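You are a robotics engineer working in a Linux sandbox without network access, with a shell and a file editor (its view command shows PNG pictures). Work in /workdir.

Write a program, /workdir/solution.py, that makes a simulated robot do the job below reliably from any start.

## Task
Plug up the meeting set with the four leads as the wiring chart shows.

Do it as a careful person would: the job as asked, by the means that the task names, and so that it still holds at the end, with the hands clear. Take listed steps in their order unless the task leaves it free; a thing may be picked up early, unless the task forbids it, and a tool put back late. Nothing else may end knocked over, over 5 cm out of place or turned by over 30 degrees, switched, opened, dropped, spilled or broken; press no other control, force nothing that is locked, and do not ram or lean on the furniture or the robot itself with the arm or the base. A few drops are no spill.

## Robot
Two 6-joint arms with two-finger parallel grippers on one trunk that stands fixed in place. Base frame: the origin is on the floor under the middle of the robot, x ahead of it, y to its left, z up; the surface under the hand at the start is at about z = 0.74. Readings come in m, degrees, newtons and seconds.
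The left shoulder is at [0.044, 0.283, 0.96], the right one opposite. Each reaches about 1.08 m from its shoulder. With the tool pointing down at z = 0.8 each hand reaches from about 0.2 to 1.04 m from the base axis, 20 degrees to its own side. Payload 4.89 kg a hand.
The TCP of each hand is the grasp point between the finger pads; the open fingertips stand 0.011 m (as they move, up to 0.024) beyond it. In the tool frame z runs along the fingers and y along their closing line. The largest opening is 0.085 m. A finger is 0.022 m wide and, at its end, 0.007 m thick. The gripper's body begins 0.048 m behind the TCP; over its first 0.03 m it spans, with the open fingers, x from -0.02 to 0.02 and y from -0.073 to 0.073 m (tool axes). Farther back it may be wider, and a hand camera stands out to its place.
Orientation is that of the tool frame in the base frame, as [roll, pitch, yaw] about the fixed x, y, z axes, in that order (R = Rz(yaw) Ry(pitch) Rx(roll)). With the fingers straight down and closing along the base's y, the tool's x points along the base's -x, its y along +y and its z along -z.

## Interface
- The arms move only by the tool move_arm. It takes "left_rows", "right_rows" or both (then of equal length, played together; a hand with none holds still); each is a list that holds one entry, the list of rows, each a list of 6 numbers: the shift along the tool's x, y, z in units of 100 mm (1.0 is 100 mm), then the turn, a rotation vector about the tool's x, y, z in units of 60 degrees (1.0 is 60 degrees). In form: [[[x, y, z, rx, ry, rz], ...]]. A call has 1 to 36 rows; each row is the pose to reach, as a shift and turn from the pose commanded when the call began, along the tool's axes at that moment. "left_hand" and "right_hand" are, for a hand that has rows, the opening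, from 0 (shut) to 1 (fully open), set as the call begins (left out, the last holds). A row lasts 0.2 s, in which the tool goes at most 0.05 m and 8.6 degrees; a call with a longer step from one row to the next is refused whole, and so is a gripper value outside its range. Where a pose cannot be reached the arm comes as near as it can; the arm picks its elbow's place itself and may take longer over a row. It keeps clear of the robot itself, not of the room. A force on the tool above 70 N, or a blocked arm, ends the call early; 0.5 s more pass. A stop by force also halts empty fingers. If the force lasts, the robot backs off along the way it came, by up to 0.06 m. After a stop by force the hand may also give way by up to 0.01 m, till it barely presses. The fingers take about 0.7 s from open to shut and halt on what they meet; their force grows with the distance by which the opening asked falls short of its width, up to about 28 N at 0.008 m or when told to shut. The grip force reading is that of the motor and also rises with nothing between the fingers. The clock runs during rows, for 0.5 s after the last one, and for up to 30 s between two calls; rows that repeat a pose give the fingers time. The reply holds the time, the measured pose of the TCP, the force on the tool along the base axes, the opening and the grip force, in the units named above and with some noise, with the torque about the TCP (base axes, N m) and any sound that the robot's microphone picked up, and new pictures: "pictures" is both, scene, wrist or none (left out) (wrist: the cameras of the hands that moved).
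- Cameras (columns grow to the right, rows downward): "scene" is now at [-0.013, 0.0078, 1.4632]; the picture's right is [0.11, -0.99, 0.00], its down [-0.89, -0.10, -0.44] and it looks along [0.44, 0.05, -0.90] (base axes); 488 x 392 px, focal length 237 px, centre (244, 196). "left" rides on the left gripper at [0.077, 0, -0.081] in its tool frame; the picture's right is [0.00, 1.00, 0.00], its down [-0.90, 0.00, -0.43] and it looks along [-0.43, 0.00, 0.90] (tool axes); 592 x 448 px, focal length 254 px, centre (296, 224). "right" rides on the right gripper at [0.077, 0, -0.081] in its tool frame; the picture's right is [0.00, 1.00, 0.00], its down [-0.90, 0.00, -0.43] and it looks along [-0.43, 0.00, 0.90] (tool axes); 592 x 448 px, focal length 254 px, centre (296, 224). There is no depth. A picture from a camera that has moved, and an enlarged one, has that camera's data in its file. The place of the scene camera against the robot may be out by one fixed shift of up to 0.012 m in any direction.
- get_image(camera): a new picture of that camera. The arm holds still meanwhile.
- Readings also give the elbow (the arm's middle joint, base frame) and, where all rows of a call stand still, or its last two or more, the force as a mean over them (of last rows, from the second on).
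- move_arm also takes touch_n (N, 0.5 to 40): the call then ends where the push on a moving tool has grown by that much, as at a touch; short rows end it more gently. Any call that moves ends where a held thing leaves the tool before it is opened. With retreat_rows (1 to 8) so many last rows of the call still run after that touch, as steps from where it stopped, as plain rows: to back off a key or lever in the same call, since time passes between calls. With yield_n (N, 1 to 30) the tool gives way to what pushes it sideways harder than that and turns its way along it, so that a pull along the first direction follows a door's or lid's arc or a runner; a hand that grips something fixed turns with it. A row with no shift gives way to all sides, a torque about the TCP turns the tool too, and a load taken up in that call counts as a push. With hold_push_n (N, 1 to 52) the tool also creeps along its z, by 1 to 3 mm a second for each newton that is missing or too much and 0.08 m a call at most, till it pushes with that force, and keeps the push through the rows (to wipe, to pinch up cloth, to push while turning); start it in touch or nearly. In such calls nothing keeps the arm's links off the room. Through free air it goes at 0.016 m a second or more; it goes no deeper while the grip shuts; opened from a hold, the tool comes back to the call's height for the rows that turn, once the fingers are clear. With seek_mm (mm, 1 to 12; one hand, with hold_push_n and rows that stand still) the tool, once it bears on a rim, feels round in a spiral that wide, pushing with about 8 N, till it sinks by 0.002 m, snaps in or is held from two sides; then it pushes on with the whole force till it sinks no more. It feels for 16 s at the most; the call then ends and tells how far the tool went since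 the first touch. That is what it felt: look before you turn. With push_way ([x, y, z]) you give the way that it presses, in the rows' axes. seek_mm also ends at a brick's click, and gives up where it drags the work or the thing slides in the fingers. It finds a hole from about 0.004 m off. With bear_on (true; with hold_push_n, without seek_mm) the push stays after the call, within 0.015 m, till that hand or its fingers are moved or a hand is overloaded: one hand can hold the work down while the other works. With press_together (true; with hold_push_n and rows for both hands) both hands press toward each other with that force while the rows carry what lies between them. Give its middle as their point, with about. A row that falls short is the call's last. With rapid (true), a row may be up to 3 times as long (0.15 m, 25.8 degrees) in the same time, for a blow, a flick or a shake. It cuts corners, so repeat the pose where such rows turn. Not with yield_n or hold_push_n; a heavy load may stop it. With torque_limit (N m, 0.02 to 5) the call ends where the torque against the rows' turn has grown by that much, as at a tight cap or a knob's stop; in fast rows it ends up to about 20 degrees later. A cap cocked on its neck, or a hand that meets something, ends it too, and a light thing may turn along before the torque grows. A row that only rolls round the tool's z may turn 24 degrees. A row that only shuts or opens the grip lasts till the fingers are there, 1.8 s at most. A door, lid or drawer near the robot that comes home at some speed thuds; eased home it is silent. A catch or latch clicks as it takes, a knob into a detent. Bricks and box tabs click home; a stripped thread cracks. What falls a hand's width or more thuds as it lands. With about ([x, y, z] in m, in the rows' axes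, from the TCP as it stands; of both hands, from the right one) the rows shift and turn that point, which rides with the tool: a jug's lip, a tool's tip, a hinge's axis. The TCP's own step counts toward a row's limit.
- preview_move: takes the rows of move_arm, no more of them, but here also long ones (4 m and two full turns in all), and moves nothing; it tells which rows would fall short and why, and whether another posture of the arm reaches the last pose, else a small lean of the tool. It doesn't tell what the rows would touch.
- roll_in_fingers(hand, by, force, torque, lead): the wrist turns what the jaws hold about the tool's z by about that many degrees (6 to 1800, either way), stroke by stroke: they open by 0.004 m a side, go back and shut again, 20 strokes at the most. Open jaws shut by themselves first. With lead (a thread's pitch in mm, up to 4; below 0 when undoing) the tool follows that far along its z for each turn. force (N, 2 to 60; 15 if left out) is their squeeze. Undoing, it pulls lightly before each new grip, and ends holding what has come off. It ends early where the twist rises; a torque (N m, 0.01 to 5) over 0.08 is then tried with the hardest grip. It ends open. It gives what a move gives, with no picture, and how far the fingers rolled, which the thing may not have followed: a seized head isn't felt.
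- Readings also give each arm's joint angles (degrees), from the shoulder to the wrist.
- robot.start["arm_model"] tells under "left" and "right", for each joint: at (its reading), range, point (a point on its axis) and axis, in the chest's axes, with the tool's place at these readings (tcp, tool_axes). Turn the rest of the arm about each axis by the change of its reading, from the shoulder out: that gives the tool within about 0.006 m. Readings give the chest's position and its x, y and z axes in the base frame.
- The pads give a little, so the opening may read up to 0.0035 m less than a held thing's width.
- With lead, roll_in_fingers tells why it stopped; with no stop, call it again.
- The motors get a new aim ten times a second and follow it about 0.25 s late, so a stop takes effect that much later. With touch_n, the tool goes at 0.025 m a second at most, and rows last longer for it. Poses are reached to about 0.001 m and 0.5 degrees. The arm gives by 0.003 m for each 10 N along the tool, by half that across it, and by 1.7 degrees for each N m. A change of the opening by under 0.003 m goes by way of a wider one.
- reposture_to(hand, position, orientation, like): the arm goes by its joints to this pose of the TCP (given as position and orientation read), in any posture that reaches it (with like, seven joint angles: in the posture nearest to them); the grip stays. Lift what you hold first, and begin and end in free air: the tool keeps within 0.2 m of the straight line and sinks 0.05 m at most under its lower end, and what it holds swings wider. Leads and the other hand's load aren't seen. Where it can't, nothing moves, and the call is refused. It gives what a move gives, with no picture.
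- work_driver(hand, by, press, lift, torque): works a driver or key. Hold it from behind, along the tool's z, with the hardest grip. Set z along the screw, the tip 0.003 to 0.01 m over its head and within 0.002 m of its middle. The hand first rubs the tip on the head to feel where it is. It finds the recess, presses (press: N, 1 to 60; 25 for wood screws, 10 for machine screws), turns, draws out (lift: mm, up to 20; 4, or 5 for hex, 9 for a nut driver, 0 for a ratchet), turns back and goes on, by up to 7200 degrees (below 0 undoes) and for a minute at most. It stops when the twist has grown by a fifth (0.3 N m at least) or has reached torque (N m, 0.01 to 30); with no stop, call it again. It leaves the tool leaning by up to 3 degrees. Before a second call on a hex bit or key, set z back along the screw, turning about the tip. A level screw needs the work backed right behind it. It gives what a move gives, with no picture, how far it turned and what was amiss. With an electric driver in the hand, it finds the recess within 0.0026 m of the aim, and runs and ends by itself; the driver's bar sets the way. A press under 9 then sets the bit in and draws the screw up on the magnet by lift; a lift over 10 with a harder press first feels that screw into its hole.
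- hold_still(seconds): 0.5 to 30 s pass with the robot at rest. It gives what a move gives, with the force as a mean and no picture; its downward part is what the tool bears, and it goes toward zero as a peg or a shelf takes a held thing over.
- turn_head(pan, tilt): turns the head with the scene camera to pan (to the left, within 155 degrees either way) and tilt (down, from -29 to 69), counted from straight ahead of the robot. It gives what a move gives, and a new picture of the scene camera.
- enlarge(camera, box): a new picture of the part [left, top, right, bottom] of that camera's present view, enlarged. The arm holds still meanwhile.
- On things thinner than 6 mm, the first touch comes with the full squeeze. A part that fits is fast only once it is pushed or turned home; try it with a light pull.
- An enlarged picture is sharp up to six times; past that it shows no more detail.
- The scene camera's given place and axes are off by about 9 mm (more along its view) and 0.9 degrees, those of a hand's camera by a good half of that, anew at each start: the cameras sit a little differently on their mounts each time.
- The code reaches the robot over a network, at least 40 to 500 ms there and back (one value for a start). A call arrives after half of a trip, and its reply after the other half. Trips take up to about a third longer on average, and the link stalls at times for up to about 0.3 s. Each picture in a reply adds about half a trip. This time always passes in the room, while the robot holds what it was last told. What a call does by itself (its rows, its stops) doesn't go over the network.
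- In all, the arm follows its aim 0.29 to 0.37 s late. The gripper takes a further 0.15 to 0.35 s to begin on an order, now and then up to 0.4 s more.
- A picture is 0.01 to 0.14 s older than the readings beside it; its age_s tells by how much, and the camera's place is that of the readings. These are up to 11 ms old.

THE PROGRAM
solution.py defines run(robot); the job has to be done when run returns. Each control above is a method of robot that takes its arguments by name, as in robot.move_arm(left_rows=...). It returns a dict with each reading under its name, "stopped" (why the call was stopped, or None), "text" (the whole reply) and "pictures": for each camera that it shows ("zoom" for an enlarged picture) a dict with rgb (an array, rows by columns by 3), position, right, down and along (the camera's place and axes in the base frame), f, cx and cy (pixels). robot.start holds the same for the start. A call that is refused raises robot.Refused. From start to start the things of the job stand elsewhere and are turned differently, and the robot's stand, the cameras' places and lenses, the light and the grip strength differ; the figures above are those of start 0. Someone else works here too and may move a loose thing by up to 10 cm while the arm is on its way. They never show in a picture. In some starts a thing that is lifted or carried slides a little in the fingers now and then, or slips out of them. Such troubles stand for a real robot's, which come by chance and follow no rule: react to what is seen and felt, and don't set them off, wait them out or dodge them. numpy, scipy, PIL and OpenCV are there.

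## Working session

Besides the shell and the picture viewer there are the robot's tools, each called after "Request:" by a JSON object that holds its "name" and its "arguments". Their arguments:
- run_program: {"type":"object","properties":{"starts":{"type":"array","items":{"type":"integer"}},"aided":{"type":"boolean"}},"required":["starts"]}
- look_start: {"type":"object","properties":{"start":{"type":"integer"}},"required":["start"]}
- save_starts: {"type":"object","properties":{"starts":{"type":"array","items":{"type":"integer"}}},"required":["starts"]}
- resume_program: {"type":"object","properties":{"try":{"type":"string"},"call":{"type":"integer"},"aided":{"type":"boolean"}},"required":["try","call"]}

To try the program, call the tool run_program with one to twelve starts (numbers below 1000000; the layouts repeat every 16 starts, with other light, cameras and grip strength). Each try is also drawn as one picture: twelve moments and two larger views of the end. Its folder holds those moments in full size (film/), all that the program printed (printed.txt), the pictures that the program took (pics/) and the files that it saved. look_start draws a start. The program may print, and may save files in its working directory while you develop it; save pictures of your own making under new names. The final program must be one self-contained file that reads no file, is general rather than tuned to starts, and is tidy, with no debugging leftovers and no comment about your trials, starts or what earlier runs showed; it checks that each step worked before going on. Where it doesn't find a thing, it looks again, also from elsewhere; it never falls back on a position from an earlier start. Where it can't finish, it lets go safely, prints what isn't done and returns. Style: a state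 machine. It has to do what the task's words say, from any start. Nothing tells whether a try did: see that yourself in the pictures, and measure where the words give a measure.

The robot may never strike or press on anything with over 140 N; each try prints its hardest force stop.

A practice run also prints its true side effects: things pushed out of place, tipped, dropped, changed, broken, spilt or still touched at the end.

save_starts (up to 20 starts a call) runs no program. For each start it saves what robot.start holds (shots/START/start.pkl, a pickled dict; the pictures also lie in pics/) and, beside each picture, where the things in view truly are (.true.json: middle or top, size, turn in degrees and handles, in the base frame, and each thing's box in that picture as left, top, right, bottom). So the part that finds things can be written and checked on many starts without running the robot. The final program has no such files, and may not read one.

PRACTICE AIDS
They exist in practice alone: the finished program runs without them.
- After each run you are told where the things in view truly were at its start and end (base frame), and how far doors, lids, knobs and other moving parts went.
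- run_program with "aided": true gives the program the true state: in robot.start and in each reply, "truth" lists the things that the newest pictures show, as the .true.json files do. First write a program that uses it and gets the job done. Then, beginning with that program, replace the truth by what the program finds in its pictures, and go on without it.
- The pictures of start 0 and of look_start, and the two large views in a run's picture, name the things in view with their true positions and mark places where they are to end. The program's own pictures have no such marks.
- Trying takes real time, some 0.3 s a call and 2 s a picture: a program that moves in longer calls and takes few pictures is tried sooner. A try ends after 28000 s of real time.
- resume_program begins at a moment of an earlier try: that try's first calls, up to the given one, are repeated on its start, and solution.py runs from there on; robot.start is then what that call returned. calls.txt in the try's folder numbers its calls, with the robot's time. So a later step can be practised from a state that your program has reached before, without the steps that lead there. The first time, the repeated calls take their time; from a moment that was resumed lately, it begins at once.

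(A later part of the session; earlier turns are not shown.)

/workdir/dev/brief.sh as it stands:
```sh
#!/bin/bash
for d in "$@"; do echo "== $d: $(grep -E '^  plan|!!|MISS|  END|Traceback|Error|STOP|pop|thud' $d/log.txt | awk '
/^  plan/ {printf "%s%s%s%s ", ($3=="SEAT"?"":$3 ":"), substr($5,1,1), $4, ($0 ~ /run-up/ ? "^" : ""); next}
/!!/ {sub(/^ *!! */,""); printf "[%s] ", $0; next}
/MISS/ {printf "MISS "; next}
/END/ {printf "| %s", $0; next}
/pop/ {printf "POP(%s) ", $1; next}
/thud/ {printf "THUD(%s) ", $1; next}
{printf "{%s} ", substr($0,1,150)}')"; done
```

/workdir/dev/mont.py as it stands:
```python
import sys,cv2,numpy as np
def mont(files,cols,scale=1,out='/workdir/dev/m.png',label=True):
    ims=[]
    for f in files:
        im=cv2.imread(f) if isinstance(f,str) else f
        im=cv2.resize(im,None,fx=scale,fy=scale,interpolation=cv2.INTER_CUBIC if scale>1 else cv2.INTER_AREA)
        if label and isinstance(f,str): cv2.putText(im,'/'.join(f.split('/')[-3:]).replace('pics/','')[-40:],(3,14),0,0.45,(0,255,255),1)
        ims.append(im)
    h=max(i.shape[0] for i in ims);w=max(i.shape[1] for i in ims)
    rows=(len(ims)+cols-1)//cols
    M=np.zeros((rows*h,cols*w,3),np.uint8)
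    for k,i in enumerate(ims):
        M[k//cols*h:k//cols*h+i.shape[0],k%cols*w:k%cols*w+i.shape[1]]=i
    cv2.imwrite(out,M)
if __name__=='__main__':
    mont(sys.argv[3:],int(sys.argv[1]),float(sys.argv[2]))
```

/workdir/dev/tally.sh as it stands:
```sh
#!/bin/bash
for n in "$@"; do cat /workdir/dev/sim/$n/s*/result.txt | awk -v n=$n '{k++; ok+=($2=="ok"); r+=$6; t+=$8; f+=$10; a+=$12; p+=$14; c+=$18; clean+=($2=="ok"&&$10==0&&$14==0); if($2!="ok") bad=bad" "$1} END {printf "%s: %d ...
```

Request:
{"name": "run_program", "arguments": {"starts": [32,33,34,35,36,37,38,39], "aided": true}}

```text
start 32: the program ran to its end; ended at 588 s after 317 calls; force stops 0; side effects: none; picture: runs/029_start32/film.png
truly, at the start (base frame, m): blue lead middle [0.317, 0.065, 0.743]; blue plug middle [0.415, 0.101, 0.746], turned -85.0 degrees; blue plug middle [0.423, 0.011, 0.746], turned -85.0 degrees; yellow lead middle [0.237, 0.23, 0.743]; yellow plug middle [0.335, 0.28, 0.745], turned -87.0 degrees; yellow plug middle [0.34, 0.19, 0.745], turned -87.0 degrees; red lead middle [0.275, -0.165, 0.743]; red plug middle [0.385, -0.177, 0.745], turned -120.0 degrees; red plug middle [0.34, -0.255, 0.745], turned -120.0 degrees; green lead middle [0.236, -0.083, 0.745]; green plug middle [0.302, 0.006, 0.746], turned -60.0 degrees; green plug middle [0.347, -0.072, 0.746], turned -61.0 degrees; wiring chart middle [0.683, 0.0, 0.873], turned -103.0 degrees; grey travel mouse middle [0.51, -0.395, 0.751], turned -82.0 degrees; blue mailer left lid wing middle [0.523, -0.49, 0.741], turned to 0.0 degrees (shut 90.0, open 0.0); blue mailer left back ear middle [0.432, -0.479, 0.741], turned to 0.0 degrees (shut 90.0, open 0.0)
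truly, at the end (base frame, m): blue lead middle [0.347, 0.205, 0.758]; blue plug middle [0.437, 0.3, 0.772], turned -90.0 degrees; blue plug middle [0.436, 0.097, 0.772], turned -90.0 degrees; yellow lead middle [0.338, 0.122, 0.756]; yellow plug middle [0.435, 0.195, 0.772], turned -90.0 degrees; yellow plug middle [0.434, 0.049, 0.772], turned -90.0 degrees; red lead middle [0.337, -0.067, 0.757]; red plug middle [0.434, 0.001, 0.772], turned -90.0 degrees; red plug middle [0.434, -0.13, 0.772], turned -90.0 degrees; green lead middle [0.344, -0.145, 0.757]; green plug middle [0.434, -0.047, 0.772], turned -90.0 degrees; green plug middle [0.434, -0.243, 0.772], turned -90.0 degrees; blue mailer right front ear middle [0.253, -0.721, 0.741], turned to -0.0 degrees (shut 90.0, open 0.0); blue mailer right outer wall middle [0.343, -0.73, 0.741], turned to -0.0 degrees (shut 90.0, open 0.0); blue mailer right wall top middle [0.343, -0.765, 0.741], turned to 0.0 degrees (shut 90.0, open 0.0); blue mailer front wall middle [0.252, -0.6, 0.741], turned to 0.0 degrees (shut 90.0, open 0.0)
truly, parts that move: blue mailer left lid wing turns from 90 (shut) to 0 (open) degrees: 0 at the start, 0 to 0 on the way, 0 at the end; blue mailer left back ear turns from 90 (shut) to 0 (open) degrees: 0 at the start, 0 to 0 on the way, 0 at the end; blue mailer right outer wall turns from 90 (shut) to 0 (open) degrees: -0 at the start, -0 to -0 on the way, -0 at the end; blue mailer front wall turns from 90 (shut) to 0 (open) degrees: 0 at the start, 0 to 0 on the way, 0 at the end; blue mailer right back ear turns from 90 (shut) to 0 (open) degrees: 0 at the start, 0 to 0 on the way, 0 at the end; blue mailer right front ear turns from 90 (shut) to 0 (open) degrees: -0 at the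 start, -0 to -0 on the way, -0 at the end; blue mailer left inner wall turns from 90 (shut) to 0 (open) degrees: 0 at the start, 0 to 0 on the way, 0 at the end; blue mailer left wall top turns from 90 (shut) to 0 (open) degrees: 0 at the start, 0 to 0 on the way, 0 at the end
All eight plugs are home.

start 33: the program ran to its end; ended at 365 s after 180 calls; force stops 0; side effects: none; picture: runs/029_start33/film.png
truly, at the start (base frame, m): blue lead middle [0.352, -0.047, 0.743]; blue plug middle [0.46, -0.019, 0.746], turned -99.0 degrees; blue plug middle [0.446, -0.108, 0.746], turned -99.0 degrees; yellow lead middle [0.319, 0.107, 0.743]; yellow plug middle [0.411, 0.167, 0.745], turned -81.0 degrees; yellow plug middle [0.426, 0.078, 0.745], turned -81.0 degrees; red lead middle [0.367, -0.311, 0.743]; red plug middle [0.467, -0.263, 0.745], turned -88.0 degrees; red plug middle [0.47, -0.353, 0.745], turned -88.0 degrees; green lead middle [0.27, -0.073, 0.744]; green plug middle [0.377, -0.044, 0.746], turned -99.0 degrees; green plug middle [0.363, -0.134, 0.746], turned -99.0 degrees; grey travel mouse middle [0.56, -0.545, 0.751], turned -82.0 degrees; wiring chart middle [0.741, -0.209, 0.873], turned -84.0 degrees; blue mailer left inner wall middle [0.393, -0.551, 0.741], turned to 0.0 degrees (shut 90.0, open 0.0); blue mailer left lid wing middle [0.573, -0.64, 0.741], turned to 0.0 degrees (shut 90.0, open 0.0)
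truly, at the end (base frame, m): blue lead middle [0.396, 0.048, 0.757]; blue plug middle [0.487, 0.15, 0.772], turned -90.0 degrees; blue plug middle [0.487, -0.053, 0.772], turned -90.0 degrees; yellow lead middle [0.388, -0.026, 0.757]; yellow plug middle [0.485, 0.045, 0.772], turned -90.0 degrees; yellow plug middle [0.484, -0.101, 0.772], turned -90.0 degrees; red lead middle [0.387, -0.214, 0.757]; red plug middle [0.484, -0.149, 0.772], turned -90.0 degrees; red plug middle [0.484, -0.28, 0.772], turned -90.0 degrees; green lead middle [0.393, -0.295, 0.76]; green plug middle [0.484, -0.197, 0.772], turned -90.0 degrees; green plug middle [0.484, -0.393, 0.772], turned -91.0 degrees; blue mailer left front ear middle [0.303, -0.629, 0.741], turned to -0.0 degrees (shut 90.0, open 0.0); blue mailer front wall middle [0.302, -0.75, 0.741], turned to 0.0 degrees (shut 90.0, open 0.0); blue mailer middle [0.393, -0.75, 0.741], turned -90.0 degrees; blue mailer left outer wall middle [0.393, -0.62, 0.741], turned to -0.0 degrees (shut 90.0, open 0.0)
truly, parts that move: blue mailer left inner wall turns from 90 (shut) to 0 (open) degrees: 0 at the start, 0 to 0 on the way, 0 at the end; blue mailer left lid wing turns from 90 (shut) to 0 (open) degrees: 0 at the start, 0 to 0 on the way, 0 at the end; blue mailer left outer wall turns from 90 (shut) to 0 (open) degrees: -0 at the start, -0 to -0 on the way, -0 at the end; blue mailer left wall top turns from 90 (shut) to 0 (open) degrees: 0 at the start, 0 to 0 on the way, 0 at the end; blue mailer front wall turns from 90 (shut) to 0 (open) degrees: 0 at the start, 0 to 0 on the way, 0 at the end; blue mailer left back ear turns from 90 (shut) to 0 (open) degrees: 0 at the start, 0 to 0 on the way, 0 at the end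; blue mailer left front ear turns from 90 (shut) to 0 (open) degrees: -0 at the start, -0 to -0 on the way, -0 at the end
All eight plugs are home.

start 34: the program ran to its end; ended at 451 s after 246 calls; force stops 0; side effects: none; picture: runs/029_start34/film.png
truly, at the start (base frame, m): blue lead middle [0.466, -0.027, 0.743]; blue plug middle [0.568, 0.014, 0.746], turned -89.0 degrees; blue plug middle [0.57, -0.076, 0.746], turned -89.0 degrees; yellow lead middle [0.462, 0.179, 0.743]; yellow plug middle [0.571, 0.194, 0.745], turned -106.0 degrees; yellow plug middle [0.546, 0.107, 0.745], turned -106.0 degrees; red lead middle [0.383, -0.287, 0.743]; red plug middle [0.48, -0.233, 0.745], turned -84.0 degrees; red plug middle [0.488, -0.322, 0.745], turned -84.0 degrees; green lead middle [0.391, -0.17, 0.743]; green plug middle [0.468, -0.09, 0.746], turned -68.0 degrees; green plug middle [0.502, -0.174, 0.746], turned -68.0 degrees; blue mailer left inner wall middle [0.493, -0.501, 0.741], turned to 0.0 degrees (shut 90.0, open 0.0); grey travel mouse middle [0.66, -0.495, 0.751], turned -82.0 degrees; blue mailer left wall top middle [0.493, -0.535, 0.741], turned to 0.0 degrees (shut 90.0, open 0.0); blue mailer left outer wall middle [0.493, -0.57, 0.741], turned to -0.0 degrees (shut 90.0, open 0.0)
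truly, at the end (base frame, m): blue lead middle [0.496, 0.1, 0.757]; blue plug middle [0.586, 0.2, 0.772], turned -90.0 degrees; blue plug middle [0.587, -0.003, 0.772], turned -90.0 degrees; yellow lead middle [0.49, 0.032, 0.756]; yellow plug middle [0.584, 0.095, 0.772], turned -90.0 degrees; yellow plug middle [0.584, -0.051, 0.772], turned -90.0 degrees; red lead middle [0.487, -0.165, 0.757]; red plug middle [0.584, -0.099, 0.772], turned -90.0 degrees; red plug middle [0.584, -0.23, 0.772], turned -90.0 degrees; green lead middle [0.494, -0.243, 0.758]; green plug middle [0.584, -0.147, 0.772], turned -90.0 degrees; green plug middle [0.584, -0.343, 0.772], turned -90.0 degrees; blue mailer front wall middle [0.402, -0.7, 0.741], turned to 0.0 degrees (shut 90.0, open 0.0); blue mailer left front ear middle [0.403, -0.579, 0.741], turned to -0.0 degrees (shut 90.0, open 0.0); blue mailer right front ear middle [0.403, -0.821, 0.741], turned to -0.0 degrees (shut 90.0, open 0.0); blue mailer middle [0.493, -0.7, 0.741], turned -90.0 degrees
truly, parts that move: blue mailer left inner wall turns from 90 (shut) to 0 (open) degrees: 0 at the start, 0 to 0 on the way, 0 at the end; blue mailer left wall top turns from 90 (shut) to 0 (open) degrees: 0 at the start, 0 to 0 on the way, 0 at the end; blue mailer left outer wall turns from 90 (shut) to 0 (open) degrees: -0 at the start, -0 to -0 on the way, -0 at the end; blue mailer front wall turns from 90 (shut) to 0 (open) degrees: 0 at the start, 0 to 0 on the way, 0 at the end; blue mailer left front ear turns from 90 (shut) to 0 (open) degrees: -0 at the start, -0 to -0 on the way, -0 at the end; blue mailer right front ear turns from 90 (shut) to 0 (open) degrees: -0 at the start, -0 to -0 on the way, -0 at the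 end; blue mailer left back ear turns from 90 (shut) to 0 (open) degrees: 0 at the start, 0 to 0 on the way, 0 at the end
All eight plugs are home.

start 35: the program ran to its end; ended at 403 s after 211 calls; force stops 0; side effects: none; picture: runs/029_start35/film.png
truly, at the start (base frame, m): blue lead middle [0.462, 0.025, 0.743]; blue plug middle [0.554, 0.089, 0.746], turned -79.0 degrees; blue plug middle [0.572, 0.001, 0.746], turned -79.0 degrees; yellow lead middle [0.45, 0.201, 0.743]; yellow plug middle [0.555, 0.235, 0.745], turned -96.0 degrees; yellow plug middle [0.546, 0.145, 0.745], turned -96.0 degrees; red lead middle [0.454, -0.262, 0.743]; red plug middle [0.564, -0.253, 0.745], turned -109.0 degrees; red plug middle [0.535, -0.338, 0.745], turned -109.0 degrees; green lead middle [0.46, -0.119, 0.743]; green plug middle [0.561, -0.074, 0.746], turned -90.0 degrees; green plug middle [0.562, -0.164, 0.746], turned -90.0 degrees; wiring chart middle [0.884, 0.066, 0.873], turned -100.0 degrees; blue mailer left inner wall middle [0.543, -0.451, 0.741], turned to 0.0 degrees (shut 90.0, open 0.0); grey travel mouse middle [0.71, -0.445, 0.751], turned -82.0 degrees; blue mailer left wall top middle [0.543, -0.485, 0.741], turned to 0.0 degrees (shut 90.0, open 0.0)
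truly, at the end (base frame, m): blue lead middle [0.545, 0.147, 0.759]; blue plug middle [0.637, 0.25, 0.772], turned -90.0 degrees; blue plug middle [0.637, 0.047, 0.772], turned -90.0 degrees; yellow lead middle [0.538, 0.072, 0.757]; yellow plug middle [0.634, -0.001, 0.772], turned -90.0 degrees; red lead middle [0.537, -0.114, 0.758]; red plug middle [0.634, -0.18, 0.772], turned -90.0 degrees; green lead middle [0.544, -0.195, 0.755]; green plug middle [0.634, -0.097, 0.772], turned -90.0 degrees; green plug middle [0.634, -0.293, 0.771], turned -90.0 degrees; blue mailer front wall middle [0.452, -0.65, 0.741], turned to 0.0 degrees (shut 90.0, open 0.0); blue mailer right front ear middle [0.453, -0.771, 0.741], turned to -0.0 degrees (shut 90.0, open 0.0); blue mailer left front ear middle [0.453, -0.529, 0.741], turned to -0.0 degrees (shut 90.0, open 0.0); blue mailer middle [0.543, -0.65, 0.741], turned -90.0 degrees; blue mailer right outer wall middle [0.543, -0.78, 0.741], turned to -0.0 degrees (shut 90.0, open 0.0)
truly, parts that move: blue mailer left inner wall turns from 90 (shut) to 0 (open) degrees: 0 at the start, 0 to 0 on the way, 0 at the end; blue mailer left wall top turns from 90 (shut) to 0 (open) degrees: 0 at the start, 0 to 0 on the way, 0 at the end; blue mailer front wall turns from 90 (shut) to 0 (open) degrees: 0 at the start, 0 to 0 on the way, 0 at the end; blue mailer right front ear turns from 90 (shut) to 0 (open) degrees: -0 at the start, -0 to -0 on the way, -0 at the end; blue mailer left front ear turns from 90 (shut) to 0 (open) degrees: -0 at the start, -0 to -0 on the way, -0 at the end; blue mailer left outer wall turns from 90 (shut) to 0 (open) degrees: -0 at the start, -0 to -0 on the way, -0 at the end; blue mailer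 left back ear turns from 90 (shut) to 0 (open) degrees: 0 at the start, 0 to 0 on the way, 0 at the end; blue mailer right outer wall turns from 90 (shut) to 0 (open) degrees: -0 at the start, -0 to -0 on the way, -0 at the end
All eight plugs are home.

start 36: the program ran to its end; ended at 513 s after 268 calls; force stops 0; side effects: none; picture: runs/029_start36/film.png
truly, at the start (base frame, m): blue lead middle [0.415, 0.112, 0.743]; blue plug middle [0.524, 0.145, 0.746], turned -97.0 degrees; blue plug middle [0.51, 0.056, 0.746], turned -94.0 degrees; yellow lead middle [0.358, 0.124, 0.744]; yellow plug middle [0.442, 0.193, 0.745], turned -78.0 degrees; yellow plug middle [0.47, 0.105, 0.746], turned -75.0 degrees; red lead middle [0.364, -0.091, 0.743]; red plug middle [0.467, -0.048, 0.745], turned -92.0 degrees; red plug middle [0.464, -0.138, 0.745], turned -91.0 degrees; green lead middle [0.348, -0.034, 0.744]; green plug middle [0.454, -0.002, 0.746], turned -97.0 degrees; green plug middle [0.442, -0.092, 0.746], turned -97.0 degrees; wiring chart middle [0.786, 0.067, 0.873], turned -85.0 degrees; grey travel mouse middle [0.61, -0.395, 0.751], turned -82.0 degrees; blue mailer left inner wall middle [0.443, -0.401, 0.741], turned to 0.0 degrees (shut 90.0, open 0.0); blue mailer left wall top middle [0.443, -0.435, 0.741], turned to 0.0 degrees (shut 90.0, open 0.0)
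truly, at the end (base frame, m): blue lead middle [0.445, 0.197, 0.759]; blue plug middle [0.537, 0.3, 0.772], turned -90.0 degrees; blue plug middle [0.537, 0.097, 0.772], turned -90.0 degrees; yellow lead middle [0.438, 0.122, 0.757]; yellow plug middle [0.534, 0.195, 0.772], turned -90.0 degrees; yellow plug middle [0.534, 0.049, 0.772], turned -90.0 degrees; red lead middle [0.437, -0.064, 0.758]; red plug middle [0.534, 0.001, 0.772], turned -90.0 degrees; red plug middle [0.534, -0.13, 0.772], turned -90.0 degrees; green lead middle [0.444, -0.145, 0.757]; green plug middle [0.534, -0.047, 0.772], turned -90.0 degrees; green plug middle [0.534, -0.243, 0.772], turned -90.0 degrees; blue mailer right front ear middle [0.353, -0.721, 0.741], turned to -0.0 degrees (shut 90.0, open 0.0); blue mailer front wall middle [0.352, -0.6, 0.741], turned to 0.0 degrees (shut 90.0, open 0.0); blue mailer right outer wall middle [0.443, -0.73, 0.741], turned to -0.0 degrees (shut 90.0, open 0.0); blue mailer right wall top middle [0.443, -0.765, 0.741], turned to 0.0 degrees (shut 90.0, open 0.0)
truly, parts that move: blue mailer left inner wall turns from 90 (shut) to 0 (open) degrees: 0 at the start, 0 to 0 on the way, 0 at the end; blue mailer left wall top turns from 90 (shut) to 0 (open) degrees: 0 at the start, 0 to 0 on the way, 0 at the end; blue mailer right front ear turns from 90 (shut) to 0 (open) degrees: -0 at the start, -0 to -0 on the way, -0 at the end; blue mailer front wall turns from 90 (shut) to 0 (open) degrees: 0 at the start, 0 to 0 on the way, 0 at the end; blue mailer right outer wall turns from 90 (shut) to 0 (open) degrees: -0 at the start, -0 to -0 on the way, -0 at the end; blue mailer right wall top turns from 90 (shut) to 0 (open) degrees: 0 at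 the start, 0 to 0 on the way, 0 at the end; blue mailer left front ear turns from 90 (shut) to 0 (open) degrees: -0 at the start, -0 to -0 on the way, -0 at the end; blue mailer back wall turns from 90 (shut) to 0 (open) degrees: -0 at the start, -0 to -0 on the way, -0 at the end
All eight plugs are home.

start 37: the program ran to its end; ended at 520 s after 249 calls; force stops 0; side effects: none; picture: runs/029_start37/film.png
truly, at the start (base frame, m): blue lead middle [0.449, 0.208, 0.743]; blue plug middle [0.559, 0.228, 0.746], turned -103.0 degrees; blue plug middle [0.539, 0.141, 0.746], turned -103.0 degrees; yellow lead middle [0.407, 0.288, 0.744]; yellow plug middle [0.517, 0.293, 0.745], turned -111.0 degrees; yellow plug middle [0.484, 0.209, 0.746], turned -111.0 degrees; red lead middle [0.419, -0.281, 0.743]; red plug middle [0.495, -0.201, 0.745], turned -67.0 degrees; red plug middle [0.53, -0.284, 0.745], turned -67.0 degrees; green lead middle [0.466, -0.001, 0.743]; green plug middle [0.575, 0.017, 0.746], turned -105.0 degrees; green plug middle [0.552, -0.07, 0.746], turned -105.0 degrees; grey travel mouse middle [0.66, -0.395, 0.751], turned -82.0 degrees; blue mailer left inner wall middle [0.493, -0.401, 0.741], turned to 0.0 degrees (shut 90.0, open 0.0); wiring chart middle [0.871, -0.071, 0.873], turned -82.0 degrees; blue mailer left wall top middle [0.493, -0.435, 0.741], turned to 0.0 degrees (shut 90.0, open 0.0)
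truly, at the end (base frame, m): blue lead middle [0.496, 0.197, 0.755]; blue plug middle [0.586, 0.3, 0.771], turned -90.0 degrees; blue plug middle [0.587, 0.097, 0.772], turned -90.0 degrees; yellow lead middle [0.488, 0.122, 0.758]; yellow plug middle [0.584, 0.195, 0.773], turned -90.0 degrees; yellow plug middle [0.584, 0.049, 0.772], turned -90.0 degrees; red lead middle [0.487, -0.065, 0.757]; red plug middle [0.584, 0.001, 0.772], turned -90.0 degrees; red plug middle [0.584, -0.13, 0.772], turned -90.0 degrees; green lead middle [0.494, -0.145, 0.758]; green plug middle [0.584, -0.047, 0.772], turned -89.0 degrees; green plug middle [0.584, -0.243, 0.772], turned -90.0 degrees; blue mailer right front ear middle [0.403, -0.721, 0.741], turned to -0.0 degrees (shut 90.0, open 0.0); blue mailer front wall middle [0.402, -0.6, 0.741], turned to 0.0 degrees (shut 90.0, open 0.0); blue mailer right outer wall middle [0.493, -0.73, 0.741], turned to -0.0 degrees (shut 90.0, open 0.0); blue mailer middle [0.493, -0.6, 0.741], turned -90.0 degrees
truly, parts that move: blue mailer left inner wall turns from 90 (shut) to 0 (open) degrees: 0 at the start, 0 to 0 on the way, 0 at the end; blue mailer left wall top turns from 90 (shut) to 0 (open) degrees: 0 at the start, 0 to 0 on the way, 0 at the end; blue mailer right front ear turns from 90 (shut) to 0 (open) degrees: -0 at the start, -0 to -0 on the way, -0 at the end; blue mailer front wall turns from 90 (shut) to 0 (open) degrees: 0 at the start, 0 to 0 on the way, 0 at the end; blue mailer right outer wall turns from 90 (shut) to 0 (open) degrees: -0 at the start, -0 to -0 on the way, -0 at the end; blue mailer right wall top turns from 90 (shut) to 0 (open) degrees: 0 at the start, 0 to 0 on the way, 0 at the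 end; blue mailer left front ear turns from 90 (shut) to 0 (open) degrees: -0 at the start, -0 to -0 on the way, -0 at the end; blue mailer left outer wall turns from 90 (shut) to 0 (open) degrees: -0 at the start, -0 to -0 on the way, -0 at the end
All eight plugs are home.

start 38: the program ran to its end; ended at 509 s after 246 calls; force stops 0; side effects: none; picture: runs/029_start38/film.png
truly, at the start (base frame, m): blue lead middle [0.351, 0.03, 0.743]; blue plug middle [0.42, 0.118, 0.746], turned -62.0 degrees; blue plug middle [0.463, 0.039, 0.746], turned -63.0 degrees; yellow lead middle [0.366, 0.301, 0.742]; yellow plug middle [0.473, 0.275, 0.745], turned -127.0 degrees; yellow plug middle [0.419, 0.203, 0.745], turned -127.0 degrees; red lead middle [0.409, -0.221, 0.743]; red plug middle [0.519, -0.204, 0.745], turned -105.0 degrees; red plug middle [0.496, -0.291, 0.745], turned -105.0 degrees; green lead middle [0.366, -0.082, 0.743]; green plug middle [0.473, -0.078, 0.746], turned -111.0 degrees; green plug middle [0.449, -0.151, 0.746], turned -108.0 degrees; wiring chart middle [0.831, 0.009, 0.873], turned -97.0 degrees; grey travel mouse middle [0.61, -0.445, 0.751], turned -82.0 degrees; blue mailer left inner wall middle [0.443, -0.451, 0.741], turned to 0.0 degrees (shut 90.0, open 0.0); blue mailer left wall top middle [0.443, -0.485, 0.741], turned to 0.0 degrees (shut 90.0, open 0.0)
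truly, at the end (base frame, m): blue lead middle [0.445, 0.148, 0.758]; blue plug middle [0.536, 0.25, 0.772], turned -89.0 degrees; blue plug middle [0.536, 0.047, 0.772], turned -90.0 degrees; yellow lead middle [0.438, 0.072, 0.757]; yellow plug middle [0.534, 0.145, 0.773], turned -90.0 degrees; yellow plug middle [0.534, -0.001, 0.772], turned -90.0 degrees; red lead middle [0.437, -0.114, 0.757]; red plug middle [0.534, -0.049, 0.772], turned -90.0 degrees; red plug middle [0.535, -0.18, 0.772], turned -90.0 degrees; green lead middle [0.444, -0.194, 0.757]; green plug middle [0.534, -0.097, 0.772], turned -89.0 degrees; green plug middle [0.535, -0.293, 0.772], turned -90.0 degrees; blue mailer front wall middle [0.353, -0.65, 0.741], turned to 0.0 degrees (shut 90.0, open 0.0); blue mailer right front ear middle [0.354, -0.771, 0.741], turned to -0.0 degrees (shut 90.0, open 0.0); blue mailer middle [0.443, -0.65, 0.741], turned -90.0 degrees; blue mailer left front ear middle [0.354, -0.529, 0.741], turned to -0.0 degrees (shut 90.0, open 0.0)
truly, parts that move: blue mailer left inner wall turns from 90 (shut) to 0 (open) degrees: 0 at the start, 0 to 0 on the way, 0 at the end; blue mailer left wall top turns from 90 (shut) to 0 (open) degrees: 0 at the start, 0 to 0 on the way, 0 at the end; blue mailer front wall turns from 90 (shut) to 0 (open) degrees: 0 at the start, 0 to 0 on the way, 0 at the end; blue mailer right front ear turns from 90 (shut) to 0 (open) degrees: -0 at the start, -0 to -0 on the way, -0 at the end; blue mailer left front ear turns from 90 (shut) to 0 (open) degrees: -0 at the start, -0 to -0 on the way, -0 at the end; blue mailer right outer wall turns from 90 (shut) to 0 (open) degrees: -0 at the start, -0 to -0 on the way, -0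 at the end; blue mailer left outer wall turns from 90 (shut) to 0 (open) degrees: -0 at the start, -0 to -0 on the way, -0 at the end; blue mailer back wall turns from 90 (shut) to 0 (open) degrees: -0 at the start, -0 to -0 on the way, -0 at the end
All eight plugs are home.

start 39: the program ran to its end; ended at 538 s after 260 calls; force stops 0; side effects: none; picture: runs/029_start39/film.png
truly, at the start (base frame, m): blue lead middle [0.464, 0.006, 0.743]; blue plug middle [0.563, 0.06, 0.746], turned -85.0 degrees; blue plug middle [0.57, -0.03, 0.746], turned -85.0 degrees; yellow lead middle [0.427, 0.232, 0.743]; yellow plug middle [0.528, 0.275, 0.745], turned -90.0 degrees; yellow plug middle [0.528, 0.185, 0.745], turned -90.0 degrees; red lead middle [0.43, -0.319, 0.743]; red plug middle [0.52, -0.254, 0.745], turned -78.0 degrees; red plug middle [0.538, -0.342, 0.745], turned -78.0 degrees; green lead middle [0.448, -0.129, 0.743]; green plug middle [0.547, -0.078, 0.746], turned -87.0 degrees; green plug middle [0.552, -0.168, 0.746], turned -87.0 degrees; grey travel mouse middle [0.66, -0.445, 0.751], turned -82.0 degrees; blue mailer left inner wall middle [0.493, -0.451, 0.741], turned to 0.0 degrees (shut 90.0, open 0.0); blue mailer left wall top middle [0.493, -0.485, 0.741], turned to 0.0 degrees (shut 90.0, open 0.0); blue mailer left back ear middle [0.582, -0.529, 0.741], turned to 0.0 degrees (shut 90.0, open 0.0)
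truly, at the end (base frame, m): blue lead middle [0.496, 0.148, 0.757]; blue plug middle [0.586, 0.25, 0.772], turned -90.0 degrees; blue plug middle [0.587, 0.047, 0.772], turned -90.0 degrees; yellow lead middle [0.488, 0.073, 0.756]; yellow plug middle [0.585, -0.001, 0.772], turned -90.0 degrees; red lead middle [0.487, -0.113, 0.756]; red plug middle [0.585, -0.18, 0.772], turned -90.0 degrees; green lead middle [0.493, -0.194, 0.759]; green plug middle [0.584, -0.097, 0.772], turned -90.0 degrees; green plug middle [0.584, -0.292, 0.772], turned -91.0 degrees; blue mailer front wall middle [0.402, -0.65, 0.741], turned to 0.0 degrees (shut 90.0, open 0.0); blue mailer right front ear middle [0.403, -0.771, 0.741], turned to -0.0 degrees (shut 90.0, open 0.0); blue mailer left front ear middle [0.403, -0.529, 0.741], turned to -0.0 degrees (shut 90.0, open 0.0); blue mailer middle [0.493, -0.65, 0.741], turned -90.0 degrees; blue mailer right outer wall middle [0.493, -0.78, 0.741], turned to -0.0 degrees (shut 90.0, open 0.0); blue mailer right wall top middle [0.493, -0.815, 0.741], turned to 0.0 degrees (shut 90.0, open 0.0)
truly, parts that move: blue mailer left inner wall turns from 90 (shut) to 0 (open) degrees: 0 at the start, 0 to 0 on the way, 0 at the end; blue mailer left wall top turns from 90 (shut) to 0 (open) degrees: 0 at the start, 0 to 0 on the way, 0 at the end; blue mailer left back ear turns from 90 (shut) to 0 (open) degrees: 0 at the start, 0 to 0 on the way, 0 at the end; blue mailer front wall turns from 90 (shut) to 0 (open) degrees: 0 at the start, 0 to 0 on the way, 0 at the end; blue mailer right front ear turns from 90 (shut) to 0 (open) degrees: -0 at the start, -0 to -0 on the way, -0 at the end; blue mailer left front ear turns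 from 90 (shut) to 0 (open) degrees: -0 at the start, -0 to -0 on the way, -0 at the end; blue mailer right outer wall turns from 90 (shut) to 0 (open) degrees: -0 at the start, -0 to -0 on the way, -0 at the end; blue mailer left outer wall turns from 90 (shut) to 0 (open) degrees: -0 at the start, -0 to -0 on the way, -0 at the end
All eight plugs are home.
```

```bash
cd /workdir && dev/brief.sh runs/029_start3*; dev/tally.sh n0 n1; cat dev/sim/n0.txt
```

```text
== runs/029_start32: SET_ASIDE:y1 [lay_down there is no free place in reach] SET_ASIDE:b2 SET_ASIDE:r6 g7 g5 r4 r6 y3 y1 b0 b2 [inspect another lead is in the fingers' way] b2 [inspect another lead is in the fingers' way] FREE:b2 [survey the arm fell short] b2 [align the plug has moved too far in the fingers] b2 |   END [0, 1, 2, 3, 4, 5, 6, 7] rounds 15 troubles 5 calls 317 t 588
== runs/029_start33: r4 g7 b0 b2 g5 r6 y3^ y1 |   END [0, 1, 2, 3, 4, 5, 6, 7] rounds 8 troubles 0 calls 180 t 365
== runs/029_start34: SET_ASIDE:y1 b0 b2 y3 r4 r6 g7^ g5 FREE:y1 FREE:N1 y1 |   END [0, 1, 2, 3, 4, 5, 6, 7] rounds 11 troubles 0 calls 246 t 451
== runs/029_start35: g5 SET_ASIDE:r4 g7 SET_ASIDE:b2 r4 y3 y1 b0^ b2 r6 |   END [0, 1, 2, 3, 4, 5, 6, 7] rounds 10 troubles 0 calls 211 t 403
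== runs/029_start36: y1 SET_ASIDE:r4 g5 y3 b0 b2 g7 [grasp something is under a finger] FREE:r6 g7 r6 r4 |   END [0, 1, 2, 3, 4, 5, 6, 7] rounds 11 troubles 1 calls 268 t 512
== runs/029_start37: SET_ASIDE:g7 g5 r4 {    #67 t173.1 r n24 [-109.5 -222.3   94.9] [179.9, 15.3, -157.9] F[ 0.8 -0.6 -0.2] w0.0 g34  | STOP stopped in row 9 (right hand): the held thing lef} [carry stopped in row 9 (right hand): the held thing left the tool; the commanded pose is now the measured one] y3 b0 y1 [grasp the fingers shut to 20.5 mm] b2 r4 r6 {    #167 t371.4 r n18 [ -93.2 -213.3   67.3] [-179.8, 15.8, 141.0] F[ 0.2  0.  -0.9] w0.0 g32  | STOP stopped in row 9 (right hand): the held thing le} [carry stopped in row 9 (right hand): the held thing left the tool; the commanded pose is now the measured one] r6 g7 y1 |   END [0, 1, 2, 3, 4, 5, 6, 7] rounds 12 troubles 3 calls 249 t 520
== runs/029_start38: SET_ASIDE:b0 b2 SET_ASIDE:y3 b0 y3 g5 r4 SET_ASIDE:r6 g7 r6 y1 |   END [0, 1, 2, 3, 4, 5, 6, 7] rounds 11 troubles 0 calls 246 t 509
== runs/029_start39: g5 SET_ASIDE:r4 g7 SET_ASIDE:y1 b0 b2 y3^ y1 r4 r6 [inspect another lead is in the fingers' way] FREE:r6 r6^ |   END [0, 1, 2, 3, 4, 5, 6, 7] rounds 12 troubles 1 calls 260 t 538
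n0: 16/16 ok, clean 9, rounds 11.9 troubles 1.2 free 0.81 aside 1.44 pops 0.50 cpu 88  failed:
n1: 16/16 ok, clean 8, rounds 13.1 troubles 1.4 free 1.62 aside 1.62 pops 0.75 cpu 98  failed:
1 ok home 8 rounds 10 troubles 1 free 0 aside 1 pops 0 slips 0 cpu 87 steps 31122 
0 ok home 8 rounds 11 troubles 2 free 2 aside 0 pops 0 slips 1 cpu 87 steps 30885 
3 ok home 8 rounds 11 troubles 0 free 0 aside 3 pops 0 slips 0 cpu 83 steps 32016 
2 ok home 8 rounds 10 troubles 1 free 0 aside 1 pops 0 slips 1 cpu 85 steps 31261 
5 ok home 8 rounds 9 troubles 0 free 0 aside 1 pops 0 slips 0 cpu 76 steps 26167 
4 ok home 8 rounds 15 troubles 5 free 1 aside 1 pops 0 slips 1 cpu 111 steps 31448 
6 ok home 8 rounds 11 troubles 1 free 0 aside 2 pops 1 slips 0 cpu 94 steps 29799 
7 ok home 8 rounds 16 troubles 1 free 3 aside 2 pops 2 slips 0 cpu 114 steps 44790 
8 ok home 8 rounds 10 troubles 0 free 1 aside 0 pops 1 slips 0 cpu 76 steps 34675 
10 ok home 8 rounds 9 troubles 0 free 0 aside 1 pops 0 slips 0 cpu 53 steps 24841 
11 ok home 8 rounds 10 troubles 0 free 0 aside 2 pops 0 slips 0 cpu 78 steps 33264 
9 ok home 8 rounds 18 troubles 4 free 3 aside 1 pops 2 slips 1 cpu 160 steps 52200 
13 ok home 8 rounds 9 troubles 0 free 0 aside 1 pops 0 slips 0 cpu 49 steps 25234 
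12 ok home 8 rounds 21 troubles 5 free 3 aside 3 pops 2 slips 0 cpu 132 steps 50621 
14 ok home 8 rounds 10 troubles 0 free 0 aside 2 pops 0 slips 0 cpu 70 steps 29541 
15 ok home 8 rounds 10 troubles 0 free 0 aside 2 pops 0 slips 0 cpu 55 steps 28183 
```

View /workdir/runs/029_start39/film.png

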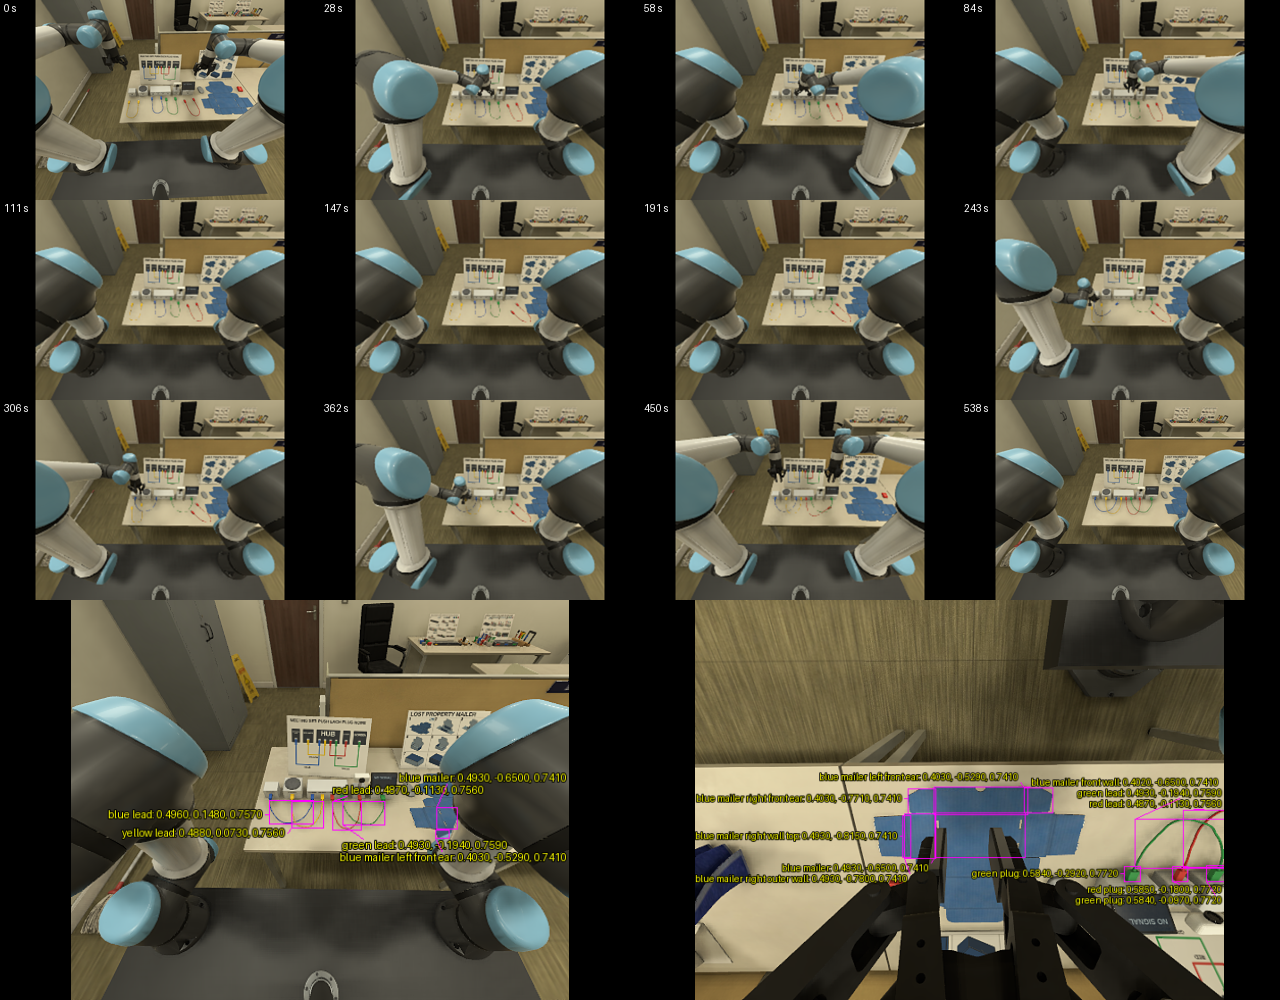

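```bash
cd /workdir && for s in 35 39; do tail -22 runs/029_start$s/log.txt | grep fit; done; grep -n -B22 -A12 'no free place' runs/029_start32/log.txt | cut -c1-220; grep -n -B14 -A14 'fell short' runs/029_start32/log.txt | cut -c1-260
```

```text
      fit blue [-14.2 275.9  -1.5] [ 0.3  0.7 -0.2] share 0.96  change [ 0.8  0.3 -1.5] [-0.2  0.7  0.3]
      fit yellow [-14.2 170.2  -2.2] [0.3 2.  0.1] share 0.95  change [ 0.8 -0.4 -2.1] [0.1 2.  0.3]
      fit blue [-14.4  71.8  -1.9] [-0.2  0.9 -0.7] share 0.96  change [ 0.8 -0.8 -1.9] [-0.7  0.9 -0.2]
      fit yellow [-14.9  23.9  -1.2] [-0.6  1.   0.2] share 0.98  change [ 0.5 -0.7 -1.1] [ 0.2  1.  -0.6]
      fit red [-14.4 -23.6  -0.6] [ 0.4  0.6 -0.2] share 0.99  change [ 0.2  1.  -0.6] [-0.2  0.6  0.3]
      fit green [-13.8 -71.5  -2.7] [ 0.5 -0.1  0.6] share 0.95  change [ 0.7  1.1 -2.8] [ 0.6 -0.1  0.3]
      fit red [ -14.2 -154.8   -1. ] [ 0.1  0.7 -0.2] share 0.98  change [ 0.1  0.8 -1.1] [-0.2  0.7 -0.1]
      fit green [ -14.1 -268.4   -2.6] [-0.3 -1.8 -0. ] share 0.94  change [ 0.  -0.8 -2.6] [-0.  -1.8 -0.5]
      fit blue [-13.9 274.4  -1.6] [ 0.2  0.6 -0.1] share 0.96  change [ 0.3 -0.  -1.4] [-0.1  0.6  0.3]
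      fit yellow [-13.9 168.6  -2.1] [-0.4  2.  -1.3] share 0.97  change [ 0.3 -0.7 -2. ] [-1.3  2.  -0.3]
      fit blue [-14.   70.6  -2. ] [-0.3  0.5 -1. ] share 0.96  change [ 0.3 -0.8 -1.9] [-1.   0.5 -0.2]
      fit yellow [-14.3  22.3  -1.3] [-0.6  1.   0.1] share 0.97  change [ 0.  -1.  -1.2] [ 0.1  1.  -0.6]
      fit red [-15.1 -22.4  -0.6] [ 0.6  1.1 -0.3] share 0.99  change [ 0.6  1.  -0.8] [-0.3  1.1  0.6]
      fit green [-14.5 -70.1  -2.9] [0.6 0.7 0.5] share 0.95  change [ 1.1  1.3 -3.1] [0.5 0.7 0.6]
      fit red [ -14.9 -153.6   -1.3] [0.3 1.1 1.3] share 0.97  change [ 0.7  0.8 -1.4] [1.3 1.1 0.3]
      fit green [ -14.7 -266.8   -2.5] [-1.2  1.6 -1. ] share 0.96  change [ 0.8 -0.4 -2.6] [-1.   1.6 -1.2]
39-  end 5 green [-144.  -16.  -26.] [30.  0.  0.]
40-  costs [(5.3, '31024675'), (5.6, '46310275'), (6.0, '02467531'), (7.0, '74653102')] ['r<g'] taking {0: np.float64(0.0), 2: np.float64(0.0), 3: np.float64(0.0), 1: np.float64(0.0), 6: np.float64(0.0), 4: np.float64(0.
41-    #23 preview ok
42-  plan #23 SET_ASIDE 1 yellow [-111.   253.   -26.5] [0. 0. 0.] left 0.0 yaw 0 
43-  cpu 4.4
44-INSPECT (t=65)
45-    #24 t76.6 l n17 [-112.7  254.2  156.2] [179.8, 0.2, 179.9] F[ 0.2 -0.8 -0.2] w23.6 g0 left_hand=0.28
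46-    #25 enlarge left
47-      truth [-114.  255.  -27.] yaw 3.0 tilt 90 [0.74, 0.751]
48-      truth [-109.  165.  -27.] yaw 3.0 tilt 90 [0.74, 0.751]
49-      fit yellow [-112.4  255.1  -29.7] [ 3.3 -1.   0.5] share 0.98  change [-4.4  0.1 -3.2] [ 0.5 -0.9  3.3]
50-    #26 preview ok
51-    #27 t79.3 l n6 [-117.4  256.6   39.6] [-179.8, 1.0, -176.7] F[ 0.7  0.2 -0.1] w23.6 g0 
52-    #28 enlarge left
53-      truth [-114.  255.  -27.] yaw 3.0 tilt 90 [0.74, 0.751]
54-      truth [-109.  165.  -27.] yaw 3.0 tilt 90 [0.74, 0.751]
55-      fit yellow [-112.3  255.   -29. ] [ 3.2 -2.  -0.3] share 0.99  change [ 0.1 -0.1  0.8] [-0.8 -1.1 -0.1]
56-GRASP (t=79)
57-    #29 t80.7 l n1 [-116.3  254.3   13. ] [179.7, 1.6, -176.7] F[0.8 1.2 1.3] w23.6 g0 
58-    #30 t82.4 l n2 [-115.9  254.    -5.7] [179.8, 2.3, -176.7] F[-0.1 -1.2  0. ] w23.6 g0 touch_n=7.00
59-    #31 t84.4 l n4 [-115.9  254.1   -5.7] [-179.7, 2.2, -176.7] F[0.  0.1 0.1] w16.9 g43 left_hand=0.00
60-LAY_DOWN (t=84)
61:  !!  lay_down there is no free place in reach
62-RECOVER (t=84)
63-    #32 t86.5 l n4 [-115.9  254.1   -5.7] [-179.7, 2.2, -176.7] F[0.2 0.2 0.1] w25.5 g0 left_hand=0.30
64-    #33 t91.2 l n19 [-167.9  663.6  304.5] [-180.0, 0.3, 179.8] F[-0.1 -0.1  0.3] w25.5 g0 
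65-SURVEY (t=91)
66-    #34 enlarge scene
67-    #35 enlarge scene
68-CHOOSE (t=91)
69-  seated []
70-  end 0 blue [-32.   78.  -25.5] [7.5 0.  0. ]
71-  end 2 blue [-25.  -10.  -25.5] [7.5 0.  0. ]
72-  end 3 yellow [-106.   165.   -26.5] [0. 0. 0.]
73-  end 1 yellow [-110.   254.   -26.5] [7.5 0.  0. ]
590-  plan #254 FREE 2 blue [-118.    53.   -25.5] [-52.5   0.    0. ] right 0.0 yaw -70 
591-PINCH (t=476)
592-    #255 t481.4 r n18 [-101.4 -278.5  239.9] [-179.8, 0.0, 147.7] F[0.3 0.2 0.1] w15.7 g0 right_hand=0.19
593-    #256 t485.8 r n18 [-166.1  156.3   14.1] [180.0, 0.2, 109.8] F[ 0.2 -0.7  1.3] w15.7 g0 right_hand=0.19
594-    #257 t487.7 r n2 [-164.1  155.7   -6.2] [179.9, -0.3, 109.3] F[ 0.8 -0.2  0.6] w15.7 g0 touch_n=7.00
595-    #258 t489.7 r n4 [-164.1  155.7   -6.2] [179.9, -0.3, 109.3] F[ 0.1 -0.1  0. ] w2.8 g43 right_hand=0.00
596-DRAW (t=490)
597-    #259 t492.5 r n10 [-179.1  187.6   11.1] [179.9, 0.0, 131.9] F[-0.2  1.   0.2] w2.8 g43 
598-    #260 t494.1 r n2 [-179.   191.3   -5.8] [179.9, 0.0, 132.4] F[0.2 0.3 0. ] w2.8 g43 touch_n=6.00
599-RELEASE (t=494)
600-    #261 t496.3 r n4 [-178.9  191.3   -5.9] [179.9, 0.0, 132.4] F[ 0.  -0.2 -0. ] w11.9 g0 right_hand=0.14
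601-    #262 t497.7 r n3 [-183.4  190.2   24.1] [179.9, 0.0, 132.4] F[ 0.6 -0.6 -0.1] w11.9 g0 
602-SURVEY (t=498)
603-    #263 t499.0 r n17 [-182.4  191.6   72.6] [179.8, 0.0, 132.4] F[0.  0.6 0.6] w11.9 g0  | right hand out of reach, approached as far as the arm can: row 2 (row 2: the arm would meet the other arm; short by 0.02 m and 0.0 degrees)
604:  !!  survey the arm fell short
605-RECOVER (t=499)
606-    #264 t500.0 r n32 [-182.4  191.6   72.5] [179.9, 0.0, 132.4] F[ 0.  -0.3  0.2] w11.9 g0  | right hand out of reach, approached as far as the arm can: row 1 (row 1: the arm would meet the other arm; short by 0.043 m and 0.0 degrees)
607-    #265 t501.0 r n4 [-182.4  191.6   72.5] [179.9, 0.0, 132.4] F[ 0.8  0.6 -0.1] w11.9 g0  | right hand out of reach, approached as far as the arm can: row 1 (row 1: the arm would meet the other arm; short by 0.028 m and 0.0 degrees)
608-    #266 reposture_to 
609-SURVEY (t=506)
610-    #267 enlarge scene
611-    #268 enlarge scene
612-CHOOSE (t=506)
613-  seated [0, 1, 3, 4, 5, 6, 7]
614-  end 2 blue [-124.   108.   -25.5] [-52.5   0.    0. ]
615-  costs [(0.0, '2')] [] taking {2: np.float64(0.0)}
616-    #269 preview ok
617-  plan #269 SEAT 2 blue [-124.   108.   -25.5] [-52.5   0.    0. ] left 15.0 yaw -53 
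618-INSPECT (t=506)
```

```bash
cd /workdir && cat dev/maps.py; python3 dev/maps.py runs/029_start32
```

```text
import sys,glob
sys.path.insert(0,'/workdir/dev')
from mont import mont
import cv2
d=sys.argv[1]; lo=int(sys.argv[2]) if len(sys.argv)>2 else 0; hi=int(sys.argv[3]) if len(sys.argv)>3 else 9999
fs=[f for f in sorted(glob.glob(d+'/map*.jpg')) if lo<=int(f[-8:-4])<=hi]
mont([cv2.imread(f) for f in fs[:21]],3,0.62)
```

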